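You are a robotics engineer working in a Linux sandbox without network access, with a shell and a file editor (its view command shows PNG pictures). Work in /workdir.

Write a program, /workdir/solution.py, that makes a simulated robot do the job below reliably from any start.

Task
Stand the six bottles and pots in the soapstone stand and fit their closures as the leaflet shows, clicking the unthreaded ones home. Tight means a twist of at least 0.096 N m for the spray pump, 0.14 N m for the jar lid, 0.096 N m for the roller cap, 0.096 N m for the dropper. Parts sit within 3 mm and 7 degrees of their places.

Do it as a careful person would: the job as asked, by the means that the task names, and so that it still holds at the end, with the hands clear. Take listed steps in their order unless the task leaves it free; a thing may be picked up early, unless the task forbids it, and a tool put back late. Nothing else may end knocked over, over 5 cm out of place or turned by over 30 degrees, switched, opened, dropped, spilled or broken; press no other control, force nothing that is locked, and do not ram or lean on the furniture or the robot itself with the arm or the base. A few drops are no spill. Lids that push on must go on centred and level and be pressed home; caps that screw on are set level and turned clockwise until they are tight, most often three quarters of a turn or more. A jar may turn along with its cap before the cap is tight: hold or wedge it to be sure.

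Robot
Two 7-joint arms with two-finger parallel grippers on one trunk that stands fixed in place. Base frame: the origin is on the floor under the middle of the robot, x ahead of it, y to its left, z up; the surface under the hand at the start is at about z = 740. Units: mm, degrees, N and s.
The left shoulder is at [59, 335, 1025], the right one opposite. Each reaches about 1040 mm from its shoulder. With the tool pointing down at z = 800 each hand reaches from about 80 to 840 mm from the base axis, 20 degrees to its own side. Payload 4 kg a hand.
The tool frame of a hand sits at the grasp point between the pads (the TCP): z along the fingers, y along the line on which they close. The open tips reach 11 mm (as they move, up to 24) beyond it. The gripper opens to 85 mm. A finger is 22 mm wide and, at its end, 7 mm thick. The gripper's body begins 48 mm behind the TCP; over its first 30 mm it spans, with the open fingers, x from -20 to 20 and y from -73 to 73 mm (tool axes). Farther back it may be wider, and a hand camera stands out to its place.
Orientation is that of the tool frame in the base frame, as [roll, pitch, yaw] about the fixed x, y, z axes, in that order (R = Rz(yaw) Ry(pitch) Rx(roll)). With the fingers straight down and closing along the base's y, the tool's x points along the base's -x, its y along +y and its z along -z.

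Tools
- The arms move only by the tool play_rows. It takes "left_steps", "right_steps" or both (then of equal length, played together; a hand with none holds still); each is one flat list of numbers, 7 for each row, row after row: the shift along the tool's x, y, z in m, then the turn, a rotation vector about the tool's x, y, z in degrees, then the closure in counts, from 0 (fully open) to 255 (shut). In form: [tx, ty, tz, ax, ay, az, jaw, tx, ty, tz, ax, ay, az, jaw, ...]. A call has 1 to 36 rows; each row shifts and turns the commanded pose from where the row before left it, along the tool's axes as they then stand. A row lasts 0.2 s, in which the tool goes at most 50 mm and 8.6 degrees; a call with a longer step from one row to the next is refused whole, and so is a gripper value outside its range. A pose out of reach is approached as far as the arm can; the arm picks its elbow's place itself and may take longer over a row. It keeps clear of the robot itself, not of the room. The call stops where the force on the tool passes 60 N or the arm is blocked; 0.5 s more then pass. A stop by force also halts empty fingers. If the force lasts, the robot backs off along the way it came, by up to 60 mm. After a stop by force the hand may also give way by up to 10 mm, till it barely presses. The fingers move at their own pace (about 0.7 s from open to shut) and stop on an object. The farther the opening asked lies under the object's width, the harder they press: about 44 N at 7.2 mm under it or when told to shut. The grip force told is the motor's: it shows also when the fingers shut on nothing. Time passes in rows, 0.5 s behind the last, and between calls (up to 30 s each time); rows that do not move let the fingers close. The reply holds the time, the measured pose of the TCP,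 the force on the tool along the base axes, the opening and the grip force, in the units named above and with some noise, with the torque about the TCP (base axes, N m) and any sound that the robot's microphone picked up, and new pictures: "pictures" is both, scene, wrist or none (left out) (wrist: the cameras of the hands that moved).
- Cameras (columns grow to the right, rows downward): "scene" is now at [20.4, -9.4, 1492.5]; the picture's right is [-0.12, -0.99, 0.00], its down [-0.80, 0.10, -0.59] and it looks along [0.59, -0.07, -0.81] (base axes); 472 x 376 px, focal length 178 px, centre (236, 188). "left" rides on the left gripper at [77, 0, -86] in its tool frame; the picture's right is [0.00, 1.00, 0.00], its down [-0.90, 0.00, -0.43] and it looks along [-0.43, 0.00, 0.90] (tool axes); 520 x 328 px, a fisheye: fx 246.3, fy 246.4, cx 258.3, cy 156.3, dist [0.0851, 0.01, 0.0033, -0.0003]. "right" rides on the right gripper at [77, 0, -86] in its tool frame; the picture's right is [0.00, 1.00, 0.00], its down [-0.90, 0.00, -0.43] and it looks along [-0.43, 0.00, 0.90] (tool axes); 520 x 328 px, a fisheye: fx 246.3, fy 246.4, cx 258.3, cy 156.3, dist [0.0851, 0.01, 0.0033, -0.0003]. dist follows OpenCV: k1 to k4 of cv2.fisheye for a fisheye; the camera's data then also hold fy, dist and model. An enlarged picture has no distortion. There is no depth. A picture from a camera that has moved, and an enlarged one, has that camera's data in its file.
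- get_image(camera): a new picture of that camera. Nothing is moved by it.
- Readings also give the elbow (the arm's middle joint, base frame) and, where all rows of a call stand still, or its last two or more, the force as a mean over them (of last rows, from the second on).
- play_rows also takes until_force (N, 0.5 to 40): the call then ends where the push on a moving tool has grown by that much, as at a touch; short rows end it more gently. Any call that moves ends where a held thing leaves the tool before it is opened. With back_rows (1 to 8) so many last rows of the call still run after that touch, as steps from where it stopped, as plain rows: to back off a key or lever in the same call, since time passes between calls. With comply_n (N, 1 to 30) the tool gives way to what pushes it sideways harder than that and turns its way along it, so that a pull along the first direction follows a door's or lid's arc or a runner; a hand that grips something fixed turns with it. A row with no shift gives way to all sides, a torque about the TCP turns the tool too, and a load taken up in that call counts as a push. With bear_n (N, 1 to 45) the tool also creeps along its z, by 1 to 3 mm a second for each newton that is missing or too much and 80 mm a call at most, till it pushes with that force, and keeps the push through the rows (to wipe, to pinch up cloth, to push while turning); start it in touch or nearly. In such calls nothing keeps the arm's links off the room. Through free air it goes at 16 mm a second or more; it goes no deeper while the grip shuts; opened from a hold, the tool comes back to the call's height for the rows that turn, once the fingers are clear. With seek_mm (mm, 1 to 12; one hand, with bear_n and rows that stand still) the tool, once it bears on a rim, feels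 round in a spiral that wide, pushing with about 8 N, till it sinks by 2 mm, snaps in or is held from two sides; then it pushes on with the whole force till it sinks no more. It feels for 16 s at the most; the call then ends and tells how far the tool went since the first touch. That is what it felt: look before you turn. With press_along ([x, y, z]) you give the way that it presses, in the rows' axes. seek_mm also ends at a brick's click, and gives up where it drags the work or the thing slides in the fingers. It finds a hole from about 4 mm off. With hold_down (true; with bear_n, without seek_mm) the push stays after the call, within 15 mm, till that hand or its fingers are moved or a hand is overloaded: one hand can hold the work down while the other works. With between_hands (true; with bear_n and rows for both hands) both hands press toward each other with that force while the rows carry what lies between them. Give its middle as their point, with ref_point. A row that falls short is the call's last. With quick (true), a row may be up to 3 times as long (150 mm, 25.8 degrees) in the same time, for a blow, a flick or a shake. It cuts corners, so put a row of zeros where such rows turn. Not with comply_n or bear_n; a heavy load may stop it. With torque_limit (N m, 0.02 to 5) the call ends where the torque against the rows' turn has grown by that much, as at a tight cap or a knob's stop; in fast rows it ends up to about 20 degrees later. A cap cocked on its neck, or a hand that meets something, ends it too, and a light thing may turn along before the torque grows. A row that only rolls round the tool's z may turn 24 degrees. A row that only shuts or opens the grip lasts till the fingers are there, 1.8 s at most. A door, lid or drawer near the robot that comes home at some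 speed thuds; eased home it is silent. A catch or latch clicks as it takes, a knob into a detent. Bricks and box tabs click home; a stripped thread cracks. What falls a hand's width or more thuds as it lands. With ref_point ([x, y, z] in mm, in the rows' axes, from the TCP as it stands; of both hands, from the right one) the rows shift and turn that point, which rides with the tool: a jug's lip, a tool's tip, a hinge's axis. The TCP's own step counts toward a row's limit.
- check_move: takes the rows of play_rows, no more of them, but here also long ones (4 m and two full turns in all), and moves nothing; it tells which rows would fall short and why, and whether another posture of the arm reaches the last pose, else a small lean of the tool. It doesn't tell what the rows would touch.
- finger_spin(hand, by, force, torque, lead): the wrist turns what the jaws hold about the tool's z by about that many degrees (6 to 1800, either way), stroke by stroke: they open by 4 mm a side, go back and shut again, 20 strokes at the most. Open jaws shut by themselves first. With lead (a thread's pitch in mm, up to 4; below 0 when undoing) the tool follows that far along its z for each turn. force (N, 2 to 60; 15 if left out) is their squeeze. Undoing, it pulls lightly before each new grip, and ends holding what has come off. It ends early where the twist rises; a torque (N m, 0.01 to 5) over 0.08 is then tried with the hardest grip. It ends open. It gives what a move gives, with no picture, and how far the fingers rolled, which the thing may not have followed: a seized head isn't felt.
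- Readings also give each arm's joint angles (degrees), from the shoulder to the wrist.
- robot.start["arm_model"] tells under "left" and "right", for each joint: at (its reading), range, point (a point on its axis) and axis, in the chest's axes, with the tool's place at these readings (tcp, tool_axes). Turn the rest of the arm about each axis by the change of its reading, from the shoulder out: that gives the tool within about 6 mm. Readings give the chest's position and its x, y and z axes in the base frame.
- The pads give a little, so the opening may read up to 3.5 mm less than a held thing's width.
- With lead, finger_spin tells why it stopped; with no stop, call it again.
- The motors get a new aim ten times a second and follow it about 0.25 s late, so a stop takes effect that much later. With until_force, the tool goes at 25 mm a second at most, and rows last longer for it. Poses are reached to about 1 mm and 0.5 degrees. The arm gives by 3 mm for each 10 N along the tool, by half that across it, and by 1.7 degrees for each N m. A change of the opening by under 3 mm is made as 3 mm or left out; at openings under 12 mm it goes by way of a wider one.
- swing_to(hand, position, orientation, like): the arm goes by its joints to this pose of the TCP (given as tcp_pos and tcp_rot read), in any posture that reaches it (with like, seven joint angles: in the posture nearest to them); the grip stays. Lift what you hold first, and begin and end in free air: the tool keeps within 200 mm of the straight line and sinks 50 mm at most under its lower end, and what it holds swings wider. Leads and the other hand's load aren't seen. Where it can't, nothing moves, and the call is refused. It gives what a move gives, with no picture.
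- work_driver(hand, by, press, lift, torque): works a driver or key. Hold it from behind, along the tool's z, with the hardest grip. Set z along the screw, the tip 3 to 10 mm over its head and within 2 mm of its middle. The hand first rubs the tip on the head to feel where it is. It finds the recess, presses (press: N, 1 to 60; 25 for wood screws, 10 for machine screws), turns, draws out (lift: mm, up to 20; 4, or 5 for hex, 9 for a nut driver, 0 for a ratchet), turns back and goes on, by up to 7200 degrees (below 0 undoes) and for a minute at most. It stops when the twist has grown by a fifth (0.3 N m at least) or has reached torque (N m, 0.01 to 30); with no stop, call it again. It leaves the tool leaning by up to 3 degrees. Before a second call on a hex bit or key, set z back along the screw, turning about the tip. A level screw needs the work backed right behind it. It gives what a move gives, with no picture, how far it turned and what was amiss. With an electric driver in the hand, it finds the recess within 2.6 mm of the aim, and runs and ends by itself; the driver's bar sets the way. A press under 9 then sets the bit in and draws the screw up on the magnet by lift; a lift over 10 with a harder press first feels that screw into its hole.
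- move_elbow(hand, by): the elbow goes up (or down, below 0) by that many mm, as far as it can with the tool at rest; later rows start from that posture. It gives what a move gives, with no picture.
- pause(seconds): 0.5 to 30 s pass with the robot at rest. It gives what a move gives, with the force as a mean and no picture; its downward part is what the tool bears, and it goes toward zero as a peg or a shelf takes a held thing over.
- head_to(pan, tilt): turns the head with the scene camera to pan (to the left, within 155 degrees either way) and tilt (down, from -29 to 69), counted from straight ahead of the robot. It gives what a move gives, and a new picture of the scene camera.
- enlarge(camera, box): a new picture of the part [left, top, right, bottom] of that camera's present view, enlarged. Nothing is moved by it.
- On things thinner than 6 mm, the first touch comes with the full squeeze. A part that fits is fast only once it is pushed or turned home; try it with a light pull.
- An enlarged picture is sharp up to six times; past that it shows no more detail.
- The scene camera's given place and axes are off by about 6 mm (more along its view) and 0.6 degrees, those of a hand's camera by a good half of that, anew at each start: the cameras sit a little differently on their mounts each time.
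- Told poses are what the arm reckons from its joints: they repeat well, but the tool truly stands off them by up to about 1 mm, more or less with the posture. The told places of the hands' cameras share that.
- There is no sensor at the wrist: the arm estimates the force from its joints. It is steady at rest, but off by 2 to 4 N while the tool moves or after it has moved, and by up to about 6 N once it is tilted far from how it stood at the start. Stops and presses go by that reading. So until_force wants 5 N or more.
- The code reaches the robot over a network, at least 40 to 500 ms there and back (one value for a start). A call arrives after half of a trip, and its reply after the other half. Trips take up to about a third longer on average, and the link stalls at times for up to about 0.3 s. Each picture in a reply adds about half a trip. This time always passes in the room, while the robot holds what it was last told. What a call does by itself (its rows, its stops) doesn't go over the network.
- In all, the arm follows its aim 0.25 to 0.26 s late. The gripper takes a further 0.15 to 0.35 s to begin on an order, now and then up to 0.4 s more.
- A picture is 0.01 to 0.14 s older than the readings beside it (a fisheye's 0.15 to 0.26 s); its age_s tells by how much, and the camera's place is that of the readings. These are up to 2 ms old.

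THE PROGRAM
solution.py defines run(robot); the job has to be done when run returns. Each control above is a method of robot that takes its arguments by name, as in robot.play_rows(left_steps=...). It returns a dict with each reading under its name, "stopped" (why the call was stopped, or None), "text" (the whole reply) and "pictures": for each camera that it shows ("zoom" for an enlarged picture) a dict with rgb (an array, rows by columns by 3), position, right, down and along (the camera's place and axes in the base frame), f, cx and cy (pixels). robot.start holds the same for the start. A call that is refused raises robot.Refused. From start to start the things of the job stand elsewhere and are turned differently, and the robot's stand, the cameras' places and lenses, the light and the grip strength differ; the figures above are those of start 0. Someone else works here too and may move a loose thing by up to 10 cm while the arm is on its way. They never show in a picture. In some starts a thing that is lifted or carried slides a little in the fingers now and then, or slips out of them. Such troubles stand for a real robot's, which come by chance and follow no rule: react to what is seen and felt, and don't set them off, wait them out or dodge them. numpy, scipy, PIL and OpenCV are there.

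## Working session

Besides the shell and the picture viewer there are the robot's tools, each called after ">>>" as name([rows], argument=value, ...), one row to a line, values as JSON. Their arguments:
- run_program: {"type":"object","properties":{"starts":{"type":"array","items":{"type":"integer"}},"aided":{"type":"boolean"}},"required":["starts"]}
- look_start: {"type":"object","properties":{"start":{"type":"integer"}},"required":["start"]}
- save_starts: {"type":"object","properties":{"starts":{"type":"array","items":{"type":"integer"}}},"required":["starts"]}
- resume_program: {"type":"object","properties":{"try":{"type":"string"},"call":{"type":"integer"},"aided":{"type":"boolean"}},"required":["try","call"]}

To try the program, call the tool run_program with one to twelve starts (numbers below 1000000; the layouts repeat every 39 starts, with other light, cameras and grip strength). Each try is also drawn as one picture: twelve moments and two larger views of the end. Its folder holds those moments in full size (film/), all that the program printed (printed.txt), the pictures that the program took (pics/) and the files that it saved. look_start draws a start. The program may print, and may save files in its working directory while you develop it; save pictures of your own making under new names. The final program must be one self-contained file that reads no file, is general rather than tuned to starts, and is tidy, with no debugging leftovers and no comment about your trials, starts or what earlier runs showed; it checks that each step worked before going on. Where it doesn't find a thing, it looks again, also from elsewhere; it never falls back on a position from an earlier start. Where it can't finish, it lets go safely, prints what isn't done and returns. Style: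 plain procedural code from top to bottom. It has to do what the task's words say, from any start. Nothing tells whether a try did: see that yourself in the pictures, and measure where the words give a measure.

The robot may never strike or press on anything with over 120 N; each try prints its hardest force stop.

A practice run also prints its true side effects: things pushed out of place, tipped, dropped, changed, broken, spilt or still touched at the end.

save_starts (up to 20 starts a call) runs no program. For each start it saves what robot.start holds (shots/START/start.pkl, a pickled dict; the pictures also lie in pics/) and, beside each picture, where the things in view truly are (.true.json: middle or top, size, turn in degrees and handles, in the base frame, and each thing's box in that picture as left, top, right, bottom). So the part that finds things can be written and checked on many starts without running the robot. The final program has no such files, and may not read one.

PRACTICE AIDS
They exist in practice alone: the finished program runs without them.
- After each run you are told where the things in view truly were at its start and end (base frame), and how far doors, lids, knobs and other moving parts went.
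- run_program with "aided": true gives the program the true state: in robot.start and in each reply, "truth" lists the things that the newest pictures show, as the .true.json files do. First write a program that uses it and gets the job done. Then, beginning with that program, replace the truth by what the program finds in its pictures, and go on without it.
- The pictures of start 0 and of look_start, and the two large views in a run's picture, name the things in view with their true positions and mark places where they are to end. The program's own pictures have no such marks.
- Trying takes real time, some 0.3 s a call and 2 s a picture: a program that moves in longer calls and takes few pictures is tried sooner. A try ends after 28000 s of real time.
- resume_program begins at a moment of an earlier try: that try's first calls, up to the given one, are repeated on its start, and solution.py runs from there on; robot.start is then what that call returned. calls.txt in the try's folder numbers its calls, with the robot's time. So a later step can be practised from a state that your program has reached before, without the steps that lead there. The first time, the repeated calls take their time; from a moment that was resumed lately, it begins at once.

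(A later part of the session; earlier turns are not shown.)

```bash
cd /workdir; cat src/i_plan.py src/j_hands.py | head -c 29000
```

```text
def roll_of(name, pose):
    """45 degrees for a square part that lies on one of its corners, else 0."""
    return 45 if PARTS[name]["square"] and np.abs(pose[2, :2]).min() > 0.42 else 0


def grip_table(name, roll):
    """Tool poses in a part's frame that grip it soundly, with the part's width there and a cost for each.

    A square part is gripped by its flats, or by its corners if it is rolled onto one."""
    shape, rolled = PARTS[name], frame(turn(UP * roll), [0, 0, 0])
    if ("grips", roll) not in shape:
        table = []
        for rank, (low, high) in enumerate(GRIPS[name]):
            axis = np.linspace(low, high, 40)[:, None] * UP
            size = 2 * np.interp(axis[:, 2] * 0.999 + 0.001 * high, *shape["rings"][:, :2].T).max()
            flat = np.interp((low + high) / 2, shape["rings"][:, 0], shape["rings"][:, 1] - shape["rings"][:, 2])
            size, flat = (size + 0.75 * flat, 0) if roll else (size, flat)
            depths = sorted({4.3 - 0.6 * flat, 4.3, 5.5, 8, 11, 15})
            tip, hand = tip_reach(size), np.array([prism(*box) for box in gripper_boxes(size + 1)])
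            for tilt in (0, 180, *[side * tilt for tilt in (10, 20, 30, 40, 50, 60, 75, 90, 105, 118, 132, 150) for side in (1, -1)]):
                rotation = turn([0, tilt, 0]) @ np.diag([1.0, -1, -1])
                ends = np.array([[11, 0, tip], [-11, 0, tip]]) @ rotation.T
                span = (low - 11 * (tilt % 180 > 0), high - 4) if abs(tilt) <= 90 else (low + 4, high + 11)
                levels = np.linspace(*span, int(np.clip((span[1] - span[0]) / 2, 2, 10)))
                for level, beyond in itertools.product(levels, depths if tilt % 180 else (11,)):
                    side, short = -1 if tilt >= 0 else 1, max(0, 4.3 - beyond)
                    foot = ends[:, 2].min() if abs(tilt) <= 90 else ends[:, 2].max()
                    pose = frame(rotation, [side * (beyond - (side * ends[:, 0]).max()), 0, level - foot])
                    x, _, z = placed(inverse(pose), axis - [side * short, 0, 0]).T
                    margin = np.minimum(np.minimum(11 - np.abs(x), tip - z), z - tip + 36)
                    hold = np.clip(margin / 2.5, 0, 1).mean() * (high - low)
                    if hold < min(4, 0.4 * (high - low)):
                        continue
                    gaps = prism_distance(placed(inverse(rolled @ pose), shape["skin"]), hand).min(axis=1)
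                    if gaps[:6].min() > 0 and gaps[6:].min() > 1.5:
                        lever = np.linalg.norm(axis[margin > 0].mean(axis=0) - shape["middle"])
                        cost = 4 * max(0, 1 - hold / 16) + max(0, 7 - margin.max()) / 3 + lever / 40 + short / 2 + 1.5 * rank
                        table.append((rolled @ pose, size, cost))
        spins = [frame(turn(UP * spin), [0, 0, 0]) for spin in (range(0, 360, 90) if shape["square"] else [0])]
        shape["grips", roll] = [np.array(column) for column in zip(*[(spin @ pose, size, cost)
                                                                     for pose, size, cost in table for spin in spins])]
    return shape["grips", roll]


def spun(pose, count):
    """A pose turned about its own axis in equal steps, beginning with its y axis level."""
    first = np.degrees(np.arctan2(pose[2, 1], pose[2, 0])) if count > 4 and abs(pose[2, 2]) < 0.99 else 0
    return np.array([pose @ frame(turn(UP * (first + 360 * k / count)), [0, 0, 0]) for k in range(count)])


def backed(pose, distance):
    return pose @ frame(np.eye(3), [0, 0, -distance])


def lean_of(poses):
    return np.degrees(np.arccos(np.clip(-poses[..., 2, 2], -1, 1)))


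def room_costs(poses, sizes, skip, most_lean, play_room):
    """What it costs for the hand to stand at each pose, open by play_room, and to come and go along its fingers."""
    cost = np.where((lean_of(poses) <= most_lean) & (np.abs(poses[:, 2, 1]) < 0.72), (lean_of(poses) / 40) ** 2, np.inf)
    for snag in SNAGS:
        alike = np.abs(np.einsum("nij,ij->nj", poses[:, :3, 1:3], snag[:3, 1:3])).min(axis=1) > 0.9
        cost += 8 * (alike & (np.linalg.norm(poses[:, :3, 3] - snag[:3, 3], axis=1) < 20))
    grounds = ["table", "stand", *ROOM["boards"]]
    things = obstacles(skip=[*skip, *grounds, *TOWEL["rounds"]])
    ground = obstacles(skip=[name for name in [*POSES, *ROOM["fixtures"]] if name not in grounds])
    walls = np.array([ROOM["fixtures"][name] for name in ("back wall", "left wall", "trunk")])
    for size in np.unique(sizes):
        wide = size + play_room
        for prisms, opening, back, least, ample, weight in (
                (ground, size, 0, 1.2, 2.5, 0.5), (ground, wide, 0, 1.2, 2.5, 0.5), (things, wide, 0, 1.5, 8, 3),
                (things, size - 1.5, 1.5, 0.6, 2, 0.5), (things, wide, 22, 2, 8, 3), (things, wide, BACK, 4, 12, 3),
                (walls, wide, BACK, 15, 20, 0.5), (towel_rounds(), wide, 0, -25, 5, 1.5)):
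            todo = np.nonzero(np.isfinite(cost) & (sizes == size))[0]
            if len(todo):
                gap = nearest(backed(poses[todo], back), hand_points(opening), prisms, ample).min(axis=1)
                cost[todo] += np.where(gap < least, np.inf, weight * (1 - gap / ample))
    return cost


def reach_costs(hand, poses, cost, rise=0.0):
    """The costs with what the arm's posture adds to them, and the postures."""
    joints, cost, prisms = np.zeros((len(poses), 7)), cost.copy(), obstacles(hand)
    todo = np.nonzero(np.isfinite(cost))[0]
    if len(todo):
        keys = np.c_[poses[todo, :3, :3].reshape(-1, 9) * 20, poses[todo, :3, 3] / 25].round()
        _, first, same = np.unique(keys, axis=0, return_index=True, return_inverse=True)
        samples = poses[todo[first]]
        found, price = best_postures(hand, samples, angles(hand), prisms)
        samples[:, 2, 3] += rise
        price = np.maximum(price, best_postures(hand, samples, angles(hand), prisms)[1]) if rise else price
        joints[todo], cost[todo] = found[same.ravel()], cost[todo] + price[same.ravel()]
    return cost, joints


def way_in(hand, pose, near, stops):
    """Joint angles at each of some stops that the arm can pass in straight lines from a pose on, or None."""
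    joints, cost = (row[0] for row in best_postures(hand, [pose], near, obstacles(hand)))
    passed = []
    for start, end in zip([pose, *stops], stops):
        path = follow(hand, joints, start, end) if np.isfinite(cost) else None
        if path is None:
            return None
        joints = path[-1]
        passed.append((end, joints))
    return passed


def checked(name, plan, pick_near, put_near, rise):
    """A plan with its postures, if the arm has a free way to the part and on with it to the goal; else None."""
    hand, pick, put = plan["hand"], plan["start"] @ plan["grip"], plan["goal"] @ plan["grip"]
    picking = way_in(hand, pick, pick_near, [shifted(pick, UP * lift_height(name, plan["start"])), pick, backed(pick, BACK)])
    putting = picking and way_in(hand, put, put_near, [backed(put, BACK), put, shifted(put, rise * UP)])
    if putting and free_way(hand, (tool(hand), angles(hand)), picking[-1], hand_clusters(plan["size"] + plan["play"]), obstacles(hand)) \
            and free_way(hand, picking[0], putting[-1], hand_clusters(plan["size"], (name, inverse(plan["grip"]))), obstacles(hand, [name])):
        return dict(plan, posture=picking[-1][1], over=putting[-1][1])
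    return None


def lift_height(name, pose):
    """How far a part has to rise to be off what it rests on and out of whatever it is in."""
    around = [part for part in [*SLEEVES, *DONE] if part in POSES and np.linalg.norm(POSES[part][:2, 3] - pose[:2, 3]) < 8]
    return max([25] + [POSES[part][2, 3] + PARTS[part]["height"] + 12 - pose[2, 3] for part in around if pose[2, 2] > 0.9])


def plan_move(name, goals, most_lean, rise, hands=HANDS, extra=0.0):
    """The best way to take a part from where it is to one of some poses with one grip, or None."""
    grips, sizes, grip_cost = grip_table(name, roll_of(name, POSES[name]))
    starts = POSES[name][None] if PARTS[name]["square"] else spun(POSES[name], 24)
    ends = [poses[:, None] @ grips for poses in (starts, goals)]
    usable = (lean_of(ends[0]) <= 65).any(axis=0) & (lean_of(ends[1]) <= most_lean).any(axis=0)
    if not usable.any():
        return None
    grips, sizes, grip_cost = grips[usable], sizes[usable], grip_cost[usable]
    picks, puts = (poses[:, usable].reshape(-1, 4, 4) for poses in ends)
    for play_room in (13, 7):
        pick_room = room_costs(picks, np.tile(sizes, len(starts)), [name], 65, play_room)
        possible = np.tile(np.isfinite(pick_room).reshape(len(starts), -1).any(axis=0), len(goals))
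        put_room = np.full(len(puts), np.inf)
        put_room[possible] = room_costs(puts[possible], np.tile(sizes, len(goals))[possible], [name], most_lean, 8)
        options = []
        for hand in hands:
            pick_cost, pick_joints = reach_costs(hand, picks, pick_room)
            if not np.isfinite(pick_cost).any():
                continue
            put_cost, put_joints = reach_costs(hand, puts, put_room + (lean_of(puts) / 40) ** 2, rise)
            pick_cost, put_cost = pick_cost.reshape(len(starts), -1), put_cost.reshape(len(goals), -1) + np.reshape(extra, (-1, 1))
            total = grip_cost + pick_cost.min(axis=0) + put_cost.min(axis=0)
            for k in np.argsort(total)[:12]:
                start, goal = pick_cost[:, k].argmin(), put_cost[:, k].argmin()
                options.append((total[k], hand, k, start, goal, pick_joints[start * len(grips) + k], put_joints[goal * len(grips) + k]))
        for cost, hand, k, start, goal, pick_near, put_near in sorted(options, key=lambda option: option[0]):
            if not np.isfinite(cost):
                break
            plan = checked(name, {"cost": cost, "hand": hand, "grip": grips[k], "size": sizes[k], "play": play_room,
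                                  "start": starts[start], "goal": goals[goal]}, pick_near, put_near, rise)
            if plan:
                return plan
    return None


def free_places(name, count):
    """Flat places with much room round them, where a hand works well."""
    grid = np.stack(np.meshgrid(*[np.arange(low + 90, high - 90, 15) for low, high in zip(ROOM["low"], ROOM["high"])]),
                    axis=-1).reshape(-1, 2)
    levels = [floors(place, PARTS[name]["extent"] + 12) for place in grid]
    points = np.array([[*place, level[0]] for place, level in zip(grid, levels) if len(level) == 1])
    gaps = prism_distance(points + 14 * UP, obstacles(skip=[name, "table", *ROOM["boards"]])).min(axis=0)
    for lost in set(LAST) - set(POSES):
        gaps = np.minimum(gaps, np.linalg.norm(points - LAST[lost], axis=1) - 40)
    worth = (np.minimum(gaps - PARTS[name]["extent"], 60) - 0.05 * np.linalg.norm(points - POSES[name][:3, 3], axis=1)
             - 0.3 * np.maximum(np.abs(points[:, 0] - 500) - 110, 0) - 0.5 * np.maximum(np.abs(points[:, 1] + 30) - 380, 0))
    places = []
    for _ in range(count):
        places.append(points[worth.argmax()])
        worth[np.linalg.norm(points - places[-1], axis=1) < 90] = -np.inf
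    return places


def resting_poses(name, place, tilt):
    """The poses in which a part rests at a place with its axis at a tilt."""
    turns = [(0, tilt, spin) for spin in range(0, 360, 15)] if tilt % 180 == 0 else \
        [(heading, tilt, spin) for heading in range(0, 360, 30) for spin in range(roll_of(name, POSES[name]), 360, 90)]
    shape = PARTS[name]
    return np.array([frame(rotation, place - (rotation @ shape["middle"]) * [1, 1, 0] - UP * (shape["skin"] @ rotation[2]).min())
                     for rotation in Rotation.from_euler("ZYZ", turns, degrees=True).as_matrix()])


def raising_costs(poses):
    """For each pose of a lying part, how awkward it is for either hand to come at it aslant from its top end."""
    headings = np.degrees(np.arctan2(poses[:, 1, 2], poses[:, 0, 2]))
    slants = np.array([frame(hand_down(heading, 45), pose[:3, 3]) for heading, pose in zip(headings, poses)])
    slants = np.r_[slants, slants @ frame(turn(UP * 180), [0, 0, 0])]
    costs = [best_postures(hand, slants, angles(hand), obstacles(hand))[1] for hand in HANDS]
    return 2 * np.reshape(costs, (4, -1)).min(axis=0)


def parkings(name, lying):
    """Moves that leave a part in the open, upright or lying; a squat one may be let go aslant, to tip by itself."""
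    shape = PARTS[name]
    tilt = min(shape["rests"], key=lambda rest: abs(rest - 90)) if lying else 0
    squat = 0.35 < shape["radius"] / shape["height"] < 0.7 and not shape["square"] and name not in SLEEVED
    if (abs(tilt - 90) > 15 if lying else name in SLEEVED) or not grip_ease(name, POSES[name], (), 65, 7):
        return
    for slant, place in itertools.product((0, 20) if squat else (0,), free_places(name, 6)):
        goals, rests = resting_poses(name, place, tilt + slant), resting_poses(name, place, tilt)
        plan = plan_move(name, goals, 60, 25, extra=raising_costs(goals) if lying else 0)
        if plan:
            yield dict(plan, rest=max(rests, key=lambda pose: np.sum(pose[:3, :3] * plan["goal"][:3, :3])))


def grip_ease(name, pose, skip=(), most_lean=50, play_room=13):
    """From 0 up: how many and how good the grips are that a part at a pose allows."""
    grips, sizes, grip_cost = grip_table(name, roll_of(name, pose))
    starts = pose[None] if PARTS[name]["square"] else spun(pose, 12)
    picks = (starts[:, None] @ grips).reshape(-1, 4, 4)
    cost = room_costs(picks, np.tile(sizes, len(starts)), [name, *skip], most_lean, play_room) + np.tile(grip_cost, len(starts))
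    return np.exp(-np.minimum(*(reach_costs(hand, picks, cost)[0] for hand in HANDS)) / 4).sum()


def touches(name, tips, way):
    """Tool poses in which the shut fingers, coming along a direction toward some points, are about to touch a part."""
    fingers, own = hand_points(0), np.array(part_prisms(name, POSES[name]))
    leans = [np.eye(3)] + [turn(lean * turn(UP * side)[:, 0]) for lean in (18, 33, 47) for side in range(0, 360, 30)]
    heading, ends = np.degrees(np.arctan2(way[1], way[0])), corners(frame(np.eye(3), UP * tip_reach(0)), (11, 7.3))
    rotations = [lean @ hand_down(heading + yaw) for lean in leans for yaw in range(0, 360, 90)]
    poses = np.array([frame(rotation, tip - 80 * way - rotation[:, 2] * tip_reach(0) * [1, 1, 0] - UP * (ends @ rotation[2]).min())
                      for rotation in rotations for tip in tips]).reshape(-1, 4, 4)
    for _ in range(8 * bool(len(poses))):
        gaps = nearest(poses, fingers[:6], own)
        poses[:, :3, 3] += way * (gaps.min(axis=1, keepdims=True) - 3)
    return poses[(gaps[:, :4].min(axis=1) < 4) & (nearest(poses, fingers[6:], own, 5).min(axis=1) > 4)] if len(poses) else poses


def push_costs(name, poses, push):
    """What it costs for the shut fingers to come to each pose and go on by a push."""
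    fingers, others, own = hand_points(0), obstacles(skip=[name]), np.array(part_prisms(name, POSES[name]))
    cost = lean_of(poses) / 12 + (poses[:, 2, 3] + poses[:, 2, 2] * tip_reach(0) - ROOM["top"]) / 5
    for snag in SNAGS:
        cost += 8 * (np.linalg.norm(poses[:, :3, 3] - snag[:3, 3], axis=1) < 10)
    steps = [(frame(np.eye(3), share * (push + 4 * unit(push))), 0, others) for share in (0, 1, 0.5, 0.25, 0.75)]
    for shift, back, prisms in steps + [(np.eye(4), back, np.r_[others, own]) for back in (20, BACK)]:
        todo = np.nonzero(np.isfinite(cost))[0]
        if len(todo):
            gaps = nearest(shift @ backed(poses[todo], back), fingers, prisms, 8)
            cost[todo] += np.where(gaps.min(axis=1) < 1.5, np.inf, (8 - gaps[:, 4:].min(axis=1)) / 16)
    return cost


def shoved(name, start, push):
    """Where the shut fingers, going some way from a pose, leave a part as it slides and turns; None if it gets jammed."""
    pose, shape, others = POSES[name], PARTS[name], obstacles(skip=[name])
    gaps = prism_distance(placed(pose, shape["skin"]) + 1.5 * UP, others).min(axis=1)
    others, sunk = others[gaps < 60], np.r_[np.minimum(gaps[gaps < 60], 0), 0, 0, 0, 0]
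    for share in np.repeat(np.linspace(0, 1, 16), 3):
        prisms = np.r_[others, [prism(shifted(start, share * push + 1.5 * UP) @ box[0], *box[1:]) for box in gripper_boxes(0)[:4]]]
        skin, middle = placed(pose, shape["skin"]) + 1.5 * UP, placed(pose, shape["middle"])
        gaps = prism_distance(skin, prisms) - sunk[:, None]
        row, point = np.unravel_index(gaps.argmin(), gaps.shape)
        if gaps.min() < 0:
            ahead, behind = prism_distance(skin[point] + [[[1, 0, 0], [0, 1, 0]], [[-1, 0, 0], [0, -1, 0]]], prisms[row])
            normal = unit(np.r_[ahead - behind, 0] + 0.01 * unit(push))
            if row < len(others) and gaps.min() < -0.5 and normal @ unit(push) < -0.3:
                return None
            lever, spread = np.cross(skin[point] - middle, normal)[2], (0.5 * shape["extent"]) ** 2
            slide = min(-gaps.min(), 3) / (1 + lever ** 2 / spread)
            pose = frame(turn(UP * np.degrees(slide * lever / spread)), middle + slide * normal) @ shifted(pose, -middle)
    return pose if gaps.min() > -1.5 else None


def prospect(name, pose):
    """How good it is for a part to lie at a pose: easy to grip, or at least in the open and within easy reach."""
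    flat = rested(name, pose)
    pose = pose if flat is None else flat
    skin, others = placed(pose, PARTS[name]["skin"]), obstacles(skip=[name, "table", "stand", "leaflet's foot", *ROOM["boards"]])
    room = np.min([prism_distance(skin + rise * UP, others).min(axis=0) for rise in range(0, 200, 40)], axis=0)
    openness = np.sqrt(np.clip(room, 0, 80)) - np.maximum(0, np.linalg.norm(skin[:, :2], axis=1) - 760) / 25
    return 2 * np.log(grip_ease(name, pose) + 0.3 * grip_ease(name, pose, (), 65, 7) + 0.02) + np.percentile(openness, (10, 75)).mean()


def nudges(name):
    """The pushes with the shut fingers that a part allows, the most promising first."""
    skin, middle = (placed(POSES[name], PARTS[name][points]) for points in ("skin", "middle"))
    bottom, top = np.percentile(skin[:, 2], (0, 100))
    tips = np.array([[*middle[:2], level + 2.5] for level in floors(middle, 60) if bottom - 3 < level < top - 6]).reshape(-1, 3)
    options = []
    for way in [turn(UP * heading)[:, 0] for heading in range(0, 360, 18)]:
        right, left = np.percentile((skin - middle) @ np.cross(UP, way), (0, 100))
        for aside in (0, right + 3, left - 3):
            poses = touches(name, tips + aside * np.cross(UP, way), way)
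            for length in (20, 45) if len(poses) else ():
                cost = push_costs(name, poses, way * length)
                choices = [(price[k], hand, poses[k], joints[k]) for hand in HANDS
                           for price, joints in [reach_costs(hand, poses, cost)] for k in np.nonzero(np.isfinite(price))[0]]
                for price, hand, pose, near in sorted(choices, key=lambda choice: choice[0])[:1]:
                    rest = shoved(name, pose, way * (length + 4))
                    if rest is not None and np.linalg.norm(placed(rest, PARTS[name]["skin"]) - skin, axis=1).max() > 8:
                        options.append({"cost": price / 2 + (aside != 0) + length / 20, "worth": prospect(name, rest), "hand": hand,
                                        "start": pose, "posture": near, "push": way * length, "rest": rest})
    return sorted(options, key=lambda option: option["cost"] - option["worth"])


def plan_nudge(name):
    """A push that brings a part to where it is easier to grip, at once or after another push; or None."""
    here, plans = POSES[name], []
    for plan in nudges(name)[:40]:
        hand, pose = plan["hand"], plan["start"]
        if any(np.linalg.norm(placed(plan["rest"] - chosen["rest"], PARTS[name]["skin"]), axis=1).max() < 15 for chosen in plans):
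            continue
        stops = way_in(hand, pose, plan["posture"], [shifted(pose, plan["push"]), pose, backed(pose, BACK)])
        if stops and free_way(hand, (tool(hand), angles(hand)), stops[-1], hand_points(0), obstacles(hand)):
            plans.append(dict(plan, posture=stops[-1][1]))
            if plan["worth"] > 3 or len(plans) == 4:
                break
    for plan in plans if len(plans) > 1 else ():
        POSES[name] = plan["rest"]
        plan["worth"] = max([plan["worth"]] + [then["worth"] - then["cost"] - 2 for then in nudges(name)[:1]])
        POSES[name] = here
    return min(plans, key=lambda plan: plan["cost"] - plan["worth"], default=None)


def squeeze(hand, size):
    """Close the jaws on a part: lightly on a wide one, and hard on a narrow one, which offers little hold."""
    set_jaws(hand, size - 3.5 if size > 20 else 0)
    if not size - 5 < width(hand) < size + 3.5:
        raise Setback(f"the jaws closed to {width(hand):.0f} mm on {size:.0f} mm")


def centred(held, level, roll):
    """A part's pose in the tool frame once the jaws have closed on it at some height along its axis."""
    point = placed(held, UP * level)
    axis = unit(held[:3, 2] * [1, 0, 1])
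    across = unit(np.cross(axis, [0, 1, 0]))
    sides = [np.c_[across, np.cross(axis, across), axis] @ turn(UP * spin) for spin in range(roll, 360, 90)]
    rotation = max(sides, key=lambda side: side[:, 0] @ held[:3, 0])
    return frame(rotation, point * [1, 0, 1] - rotation @ UP * level)


def reach_round(hand, name, pose):
    """Bring the open fingers round a part."""
    if feel(hand, pose, 9) > 2.5:
        raise Setback(f"the fingers met something on the way to the {name}")


def pick(name, plan):
    """Take hold of a part, after a last look at it."""
    hand, grip, start = plan["hand"], plan["grip"], plan["start"]
    engage(hand)
    set_jaws(hand, plan["size"] + plan["play"])
    travel(hand, backed(start @ grip, BACK), plan["posture"])
    settle()
    centre, radius = bounds(name, start)
    view = photograph(hand, ball(centre, radius + 8))
    pose = fit(name, start, [view], (3, 2, 1.2), (1.5, 1.5, 0.4, 0.4, 0.4, 0.8))
    note("last look", name, merit(name, pose, [view]), pose[:3, 3] - start[:3, 3], turn_between(start, pose))
    if merit(name, pose, [view]) < 0.4 * plausible(name):
        SNAGS.append(start @ grip)
        raise Setback(f"the {name} is not where it was")
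    try:
        reach_round(hand, name, pose @ grip)
        note("arrive", (inverse(pose @ grip) @ tool(hand))[:3, 3], turn_between(pose @ grip, tool(hand)))
        squeeze(hand, plan["size"])
    except Setback:
        SNAGS.append(pose @ grip)
        set_jaws(hand, plan["size"] + plan["play"])
        feel(hand, backed(pose @ grip, BACK), 20)
        raise
    note("grip", name, plan["size"], width(hand), NOW[hand + "_finger_force"], NOW[hand + "_wrist_force"])
    held = centred(inverse(tool(hand)) @ pose, placed(grip, UP * (tip_reach(plan["size"]) - 6))[2], roll_of(name, start))
    if not PARTS[name]["square"]:
        held = max(spun(held, 4), key=lambda option: option[:3, 0] @ grip[0, :3])
    HELD[hand], GRIPPED[hand], TAKEN[hand] = (name, held), held, tool(hand) @ held
    del POSES[name]


def is_empty(hand):
    """Whether the jaws hold nothing; if they have gone slack, they are closed further to be sure."""
    if JAWS[hand] > 0 and NOW[hand + "_finger_force"] < 8:
        set_jaws(hand, 0)
    return width(hand) < 5


def check_hold(hand, also=np.zeros((0, 3))):
    """Look at the part in the hand and note how it sits there, slid or not; returns the view.

    A slide along the line of sight hardly shows, so it takes more to be believed."""
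    name, held = HELD[hand][0], GRIPPED[hand]
    settle()
    if is_empty(hand):
        raise Setback(f"the {name} has slipped out")
    was, axes = tool(hand) @ held, tool(hand)[:3, :3]
    centre, radius = bounds(name, was)
    view = photograph(hand, np.r_[ball(centre, radius + 6), also])
    pose = fit(name, was, [view], (3, 2, 1.2), (1, 0.4, 1, 0.5, 1.5, 0.5), axes)
    best = first = (merit(name, pose, [view]), pose)
    sinking = unit(axes[:, 1] * axes[2, 1] - UP)
    doubt = 0.1 + 0.16 * (sinking @ unit(centre - view["pose"][:3, 3])) ** 8
    pivot = frame(np.eye(3), placed(tool(hand), UP * (tip_reach(width(hand)) - 8)))
    for slide, twist in itertools.product(range(0, 33, 4), (0, -8, 8)):
        if slide > 12 and best[0] > plausible(name):
            break
        guess = shifted(pivot @ frame(turn(axes[:, 1] * twist), [0, 0, 0]) @ inverse(pivot) @ was, slide * sinking)
        pose = fit(name, guess, [view], (4, 3, 2, 1.2), (2, 0.4, 2, 0.5, 3, 0.5), axes)
        score = merit(name, pose, [view]) - doubt - 0.012 * angle_between(pose[:3, 2], was[:3, 2])
        if score > max(best[0], plausible(name)):
            best = (score, pose)
    new = inverse(tool(hand)) @ best[1]
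    note("hold", name, first[0], best[0], placed(new, PARTS[name]["middle"]) - placed(held, PARTS[name]["middle"]),
         held[:3, :3] @ turn_between(held, new), width(hand))
    if np.linalg.norm(placed(new, PARTS[name]["middle"]) - placed(held, PARTS[name]["middle"])) > 1.8:
        GRIPPED[hand] = new
    HELD[hand] = view["held"] = (name, new)
    return view


def let_go(hand):
    """Open the jaws a little and draw the hand back."""
    if is_empty(hand):
        raise Setback(f"the {HELD[hand][0]} has slipped out")
    name, held = HELD.pop(hand)
    POSES[name] = tool(hand) @ held
    set_jaws(hand, min(85, width(hand) + 9))
    glide(hand, backed(tool(hand), BACK), 15)


def lift(hand):
    name, held = HELD[hand]
    glide(hand, shifted(tool(hand), UP * lift_height(name, tool(hand) @ held)), 10)


def carry(hand, goal, rise, near):
    """Bring the part in the hand to some height over a goal, in a posture near a given one."""
    over = shifted(goal @ inverse(HELD[hand][1]), UP * rise)
    posture, cost = (row[0] for row in best_postures(hand, [over], near, obstacles(hand)))
    travel(hand, over, posture if np.isfinite(cost) else None)


def put_down(hand, goal):
    """Set the part in the hand down on what is below it, at about a goal."""
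    check_hold(hand)
    goal = goal @ inverse(HELD[hand][1])
    feel(hand, shifted(goal, UP * 8), 14, 5)
    touched = feel(hand, shifted(goal, -UP * 12), 6, 1.5)
    note("put down", touched, tool(hand)[:3, 3] - goal[:3, 3])
    let_go(hand)


def take(name, plan, rise):
    """Pick a part up and bring it over the goal of a plan."""
    hand = plan["hand"]
    pick(name, plan)
    lift(hand)
    check_hold(hand)
    try:
        carry(hand, plan["goal"], rise, plan["over"])
    except Setback:
        SNAGS.append(plan["start"] @ plan["grip"])
        raise


def park(name, plan):
    take(name, plan, 25)
    put_down(plan["hand"], plan["goal"])
    POSES[name] = plan["rest"]


def nudge(name, plan):
    """Push a part along the table with the shut fingers; the same push is not tried again soon."""
    hand, start, way = plan["hand"], plan["start"], unit(plan["push"])
    SNAGS.append(start)
    engage(hand)
    set_jaws(hand, 0)
    travel(hand, backed(start, BACK), plan["posture"])
    if feel(hand, start, 7) < 2.5:
        if feel(hand, shifted(tool(hand), plan["push"] + 4 * way), 8, 3) < np.linalg.norm(plan["push"]) / 2:
            POSES[name] = plan["rest"]
        glide(hand, shifted(tool(hand), -3 * way + UP), 5)
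    note("nudged", name, plan["push"], (tool(hand) - start)[:3, 3])
    glide(hand, backed(tool(hand), BACK), 15)


def recover():
    """After a setback, leave both hands empty and in free air."""
    for hand in list(HELD):
        name = HELD[hand][0]
        try:
            settle()
            if not is_empty(hand):
                lift(hand)
                carry(hand, TAKEN[hand], 25, angles(hand))
                put_down(hand, TAKEN[hand])
        except Setback:
            settle()
        if hand in HELD and not is_empty(hand):
            feel(hand, shifted(tool(hand), UP * (ROOM["top"] - tool(hand)[2, 3])), 6)
            POSES[name] = tool(hand) @ HELD.pop(hand)[1]
            set_jaws(hand, min(85, width(hand) + 9))
        elif hand in HELD:
            POSES[name] = tool(hand) @ HELD.pop(hand)[1]
            forget(name)
    for hand in HANDS:
        if tool(hand)[2, 3] < ROOM["top"] + 150:
            feel(hand, shifted(tool(hand), UP * 60), 15)
```

```bash
cd /workdir; cat src/j_hands.py | tail -n 120; cat src/e_room.py
```

```text
    """Look at the part in the hand and note how it sits there, slid or not; returns the view.

    A slide along the line of sight hardly shows, so it takes more to be believed."""
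    name, held = HELD[hand][0], GRIPPED[hand]
    settle()
    if is_empty(hand):
        raise Setback(f"the {name} has slipped out")
    was, axes = tool(hand) @ held, tool(hand)[:3, :3]
    centre, radius = bounds(name, was)
    view = photograph(hand, np.r_[ball(centre, radius + 6), also])
    pose = fit(name, was, [view], (3, 2, 1.2), (1, 0.4, 1, 0.5, 1.5, 0.5), axes)
    best = first = (merit(name, pose, [view]), pose)
    sinking = unit(axes[:, 1] * axes[2, 1] - UP)
    doubt = 0.1 + 0.16 * (sinking @ unit(centre - view["pose"][:3, 3])) ** 8
    pivot = frame(np.eye(3), placed(tool(hand), UP * (tip_reach(width(hand)) - 8)))
    for slide, twist in itertools.product(range(0, 33, 4), (0, -8, 8)):
        if slide > 12 and best[0] > plausible(name):
            break
        guess = shifted(pivot @ frame(turn(axes[:, 1] * twist), [0, 0, 0]) @ inverse(pivot) @ was, slide * sinking)
        pose = fit(name, guess, [view], (4, 3, 2, 1.2), (2, 0.4, 2, 0.5, 3, 0.5), axes)
        score = merit(name, pose, [view]) - doubt - 0.012 * angle_between(pose[:3, 2], was[:3, 2])
        if score > max(best[0], plausible(name)):
            best = (score, pose)
    new = inverse(tool(hand)) @ best[1]
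    note("hold", name, first[0], best[0], placed(new, PARTS[name]["middle"]) - placed(held, PARTS[name]["middle"]),
         held[:3, :3] @ turn_between(held, new), width(hand))
    if np.linalg.norm(placed(new, PARTS[name]["middle"]) - placed(held, PARTS[name]["middle"])) > 1.8:
        GRIPPED[hand] = new
    HELD[hand] = view["held"] = (name, new)
    return view


def let_go(hand):
    """Open the jaws a little and draw the hand back."""
    if is_empty(hand):
        raise Setback(f"the {HELD[hand][0]} has slipped out")
    name, held = HELD.pop(hand)
    POSES[name] = tool(hand) @ held
    set_jaws(hand, min(85, width(hand) + 9))
    glide(hand, backed(tool(hand), BACK), 15)


def lift(hand):
    name, held = HELD[hand]
    glide(hand, shifted(tool(hand), UP * lift_height(name, tool(hand) @ held)), 10)


def carry(hand, goal, rise, near):
    """Bring the part in the hand to some height over a goal, in a posture near a given one."""
    over = shifted(goal @ inverse(HELD[hand][1]), UP * rise)
    posture, cost = (row[0] for row in best_postures(hand, [over], near, obstacles(hand)))
    travel(hand, over, posture if np.isfinite(cost) else None)


def put_down(hand, goal):
    """Set the part in the hand down on what is below it, at about a goal."""
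    check_hold(hand)
    goal = goal @ inverse(HELD[hand][1])
    feel(hand, shifted(goal, UP * 8), 14, 5)
    touched = feel(hand, shifted(goal, -UP * 12), 6, 1.5)
    note("put down", touched, tool(hand)[:3, 3] - goal[:3, 3])
    let_go(hand)


def take(name, plan, rise):
    """Pick a part up and bring it over the goal of a plan."""
    hand = plan["hand"]
    pick(name, plan)
    lift(hand)
    check_hold(hand)
    try:
        carry(hand, plan["goal"], rise, plan["over"])
    except Setback:
        SNAGS.append(plan["start"] @ plan["grip"])
        raise


def park(name, plan):
    take(name, plan, 25)
    put_down(plan["hand"], plan["goal"])
    POSES[name] = plan["rest"]


def nudge(name, plan):
    """Push a part along the table with the shut fingers; the same push is not tried again soon."""
    hand, start, way = plan["hand"], plan["start"], unit(plan["push"])
    SNAGS.append(start)
    engage(hand)
    set_jaws(hand, 0)
    travel(hand, backed(start, BACK), plan["posture"])
    if feel(hand, start, 7) < 2.5:
        if feel(hand, shifted(tool(hand), plan["push"] + 4 * way), 8, 3) < np.linalg.norm(plan["push"]) / 2:
            POSES[name] = plan["rest"]
        glide(hand, shifted(tool(hand), -3 * way + UP), 5)
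    note("nudged", name, plan["push"], (tool(hand) - start)[:3, 3])
    glide(hand, backed(tool(hand), BACK), 15)


def recover():
    """After a setback, leave both hands empty and in free air."""
    for hand in list(HELD):
        name = HELD[hand][0]
        try:
            settle()
            if not is_empty(hand):
                lift(hand)
                carry(hand, TAKEN[hand], 25, angles(hand))
                put_down(hand, TAKEN[hand])
        except Setback:
            settle()
        if hand in HELD and not is_empty(hand):
            feel(hand, shifted(tool(hand), UP * (ROOM["top"] - tool(hand)[2, 3])), 6)
            POSES[name] = tool(hand) @ HELD.pop(hand)[1]
            set_jaws(hand, min(85, width(hand) + 9))
        elif hand in HELD:
            POSES[name] = tool(hand) @ HELD.pop(hand)[1]
            forget(name)
    for hand in HANDS:
        if tool(hand)[2, 3] < ROOM["top"] + 150:
            feel(hand, shifted(tool(hand), UP * 60), 15)


def table_picture(views, height, step):
    """The plane at a height as the views show it, and the place (x, y) of each of its cells."""
    places = np.stack(np.meshgrid(np.arange(100, 1250, step), np.arange(-1100, 1100, step), indexing="ij"), axis=-1)
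    picture = np.zeros(places.shape[:2] + (3,), np.uint8)
    for view in views:
        pixels = project(view, np.dstack([places, np.full(places.shape[:2], height)]))
        picture[inside(view, pixels)] = sample(view["rgb"], pixels[inside(view, pixels)])
    return picture, places


def blobs(mask, least):
    count, labels, stats, _ = cv2.connectedComponentsWithStats(mask.astype(np.uint8))
    order = sorted(range(1, count), key=lambda k: -stats[k, cv2.CC_STAT_AREA])
    return [labels == k for k in order if stats[k, cv2.CC_STAT_AREA] >= least]


def block(low, high):
    middle, half = np.add(low, high) / 2, np.subtract(high, low) / 2
    return prism(frame(np.eye(3), middle), half[0], half[1], -half[2], half[2])


def note_leaflet(foot, margin):
    """Note the leaflet's holder: a leaning card on a flat foot, and whatever may prop up its middle."""
    ROOM["leaflet"] = foot
    face, half = foot @ frame(turn([0, LEAFLET["lean"], 0]), [0, 0, 0]), LEAFLET["half"] + margin
    for name, pose, depth, wide, high in (("leaflet", face, 8, half, LEAFLET["high"]), ("leaflet's foot", foot, 100, half, 4),
                                          ("leaflet's prop", face, 60, half - 80, LEAFLET["high"])):
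        ROOM["fixtures"][name] = prism(pose @ frame(np.eye(3), [depth, 0, 0]), depth + margin, wide, -30, high)


def note_board(key, pose):
    ROOM["boards"][key] = pose
    ROOM["fixtures"][key] = prism(pose, *BOARD["half"], -BOARD["high"], 0)


def find_room(views):
    """Find the table's top between the walls, the leaflet and the boards."""
    step, top = 4, ROOM["top"]
    picture, places = table_picture(views, top, step)
    shade = tint(cv2.GaussianBlur(picture, (0, 0), 0.8))
    x, y = places[..., 0], places[..., 1]
    wood_tint = np.median(shade[(np.abs(x - 350) < 70) & (np.abs(y) < 250)], axis=0)
    wood = np.linalg.norm((shade - wood_tint) / [0.17, 0.32], axis=2) < 1
    wood = blobs(ndimage.binary_opening(wood, np.ones((2, 2))), 0)[0]
    front, back = x[wood.sum(axis=1) > 25, 0][[0, -1]]
    right, left = y[0, wood.sum(axis=0) > 25][[0, -1]]
    ROOM.update(low=np.array([front, right]), high=np.array([back, left]))
    fixtures = ROOM["fixtures"]
    fixtures["table"] = block([front, right - 500, top - 100], [back + 500, left + 500, top])
    fixtures["unseen things"] = block([front, right, top - 100], [back, left, top + 110])
    fixtures["back wall"] = block([back - 10, -2000, 0], [back + 500, 2000, 2500])
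    fixtures["left wall"] = block([-500, left - 10, 0], [2000, left + 500, 2500])
    fixtures["window sill"] = block([back - 75, -2000, top + 320], [back + 500, 2000, top + 420])
    depth = np.where(wood, x, 0).max(axis=0)
    cut = (depth < back - 110) & (y[0] > right + 40) & (y[0] < left - 40)
    if cut.sum() < 25:
        raise Setback("the leaflet is not in view")
    foot = np.percentile(depth[cut], 55)
    span = y[0, blobs((cut & (depth < foot + 40))[None], 0)[0][0]]
    note_leaflet(frame(np.eye(3), [foot, span.mean(), top]), 20)
    bare = (~wood & (shade[..., 0] < wood_tint[0] - 0.1) & (x < back - 60)).astype(np.float32)
    size = 2 * np.array(BOARD["half"]) // step
    within, around = (ndimage.uniform_filter(bare, size + extra) for extra in (-2, 6))
    fit = (2.2 * within - 1.2 * around) * ((places > ROOM["low"] + 130) & (places < ROOM["high"] - 130)).all(axis=2)
    for number in range(2):
        middle = places[np.unravel_index(fit.argmax(), fit.shape)]
        fit[(np.abs(places - middle) < 2 * np.array(BOARD["half"]) + 60).all(axis=2)] = 0
        note_board(number, frame(np.eye(3), [*middle, top + BOARD["high"]]))


def spot_stand(views):
    """The stand's rough pose, by the pattern of its dark pockets."""
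    step, height = 3, ROOM["top"] + STAND["high"]
    picture, places = table_picture(views, height, step)
    grey = picture[..., 1:].mean(axis=2).astype(np.float32)
    grid = np.stack(np.meshgrid(*[np.arange(-48, 49) * step] * 2, indexing="ij"), axis=-1)
    on_table = ((places > ROOM["low"] + 60) & (places < ROOM["high"] - 60)).all(axis=2)[48:-48, 48:-48]
    best = (-1, None)
    for yaw in range(0, 360, 6):
        local = grid @ turn([0, 0, yaw])[:2, :2]
        pattern = np.ones(grid.shape[:2], np.float32)
        for name, place in POCKETS.items():
            pattern[np.abs(local - place).max(axis=2) < PARTS[name]["radius"]] = 0
        mask = (np.abs(local) < STAND["half"]).all(axis=2).astype(np.float32)
        scores = np.nan_to_num(cv2.matchTemplate(grey, pattern, cv2.TM_CCOEFF_NORMED, mask=mask), posinf=0) * on_table
        row, column = np.unravel_index(scores.argmax(), scores.shape)
        if scores.max() > best[0]:
            best = (scores.max(), frame(turn([0, 0, yaw]), [*places[row + 48, column + 48], height]))
    return best
```

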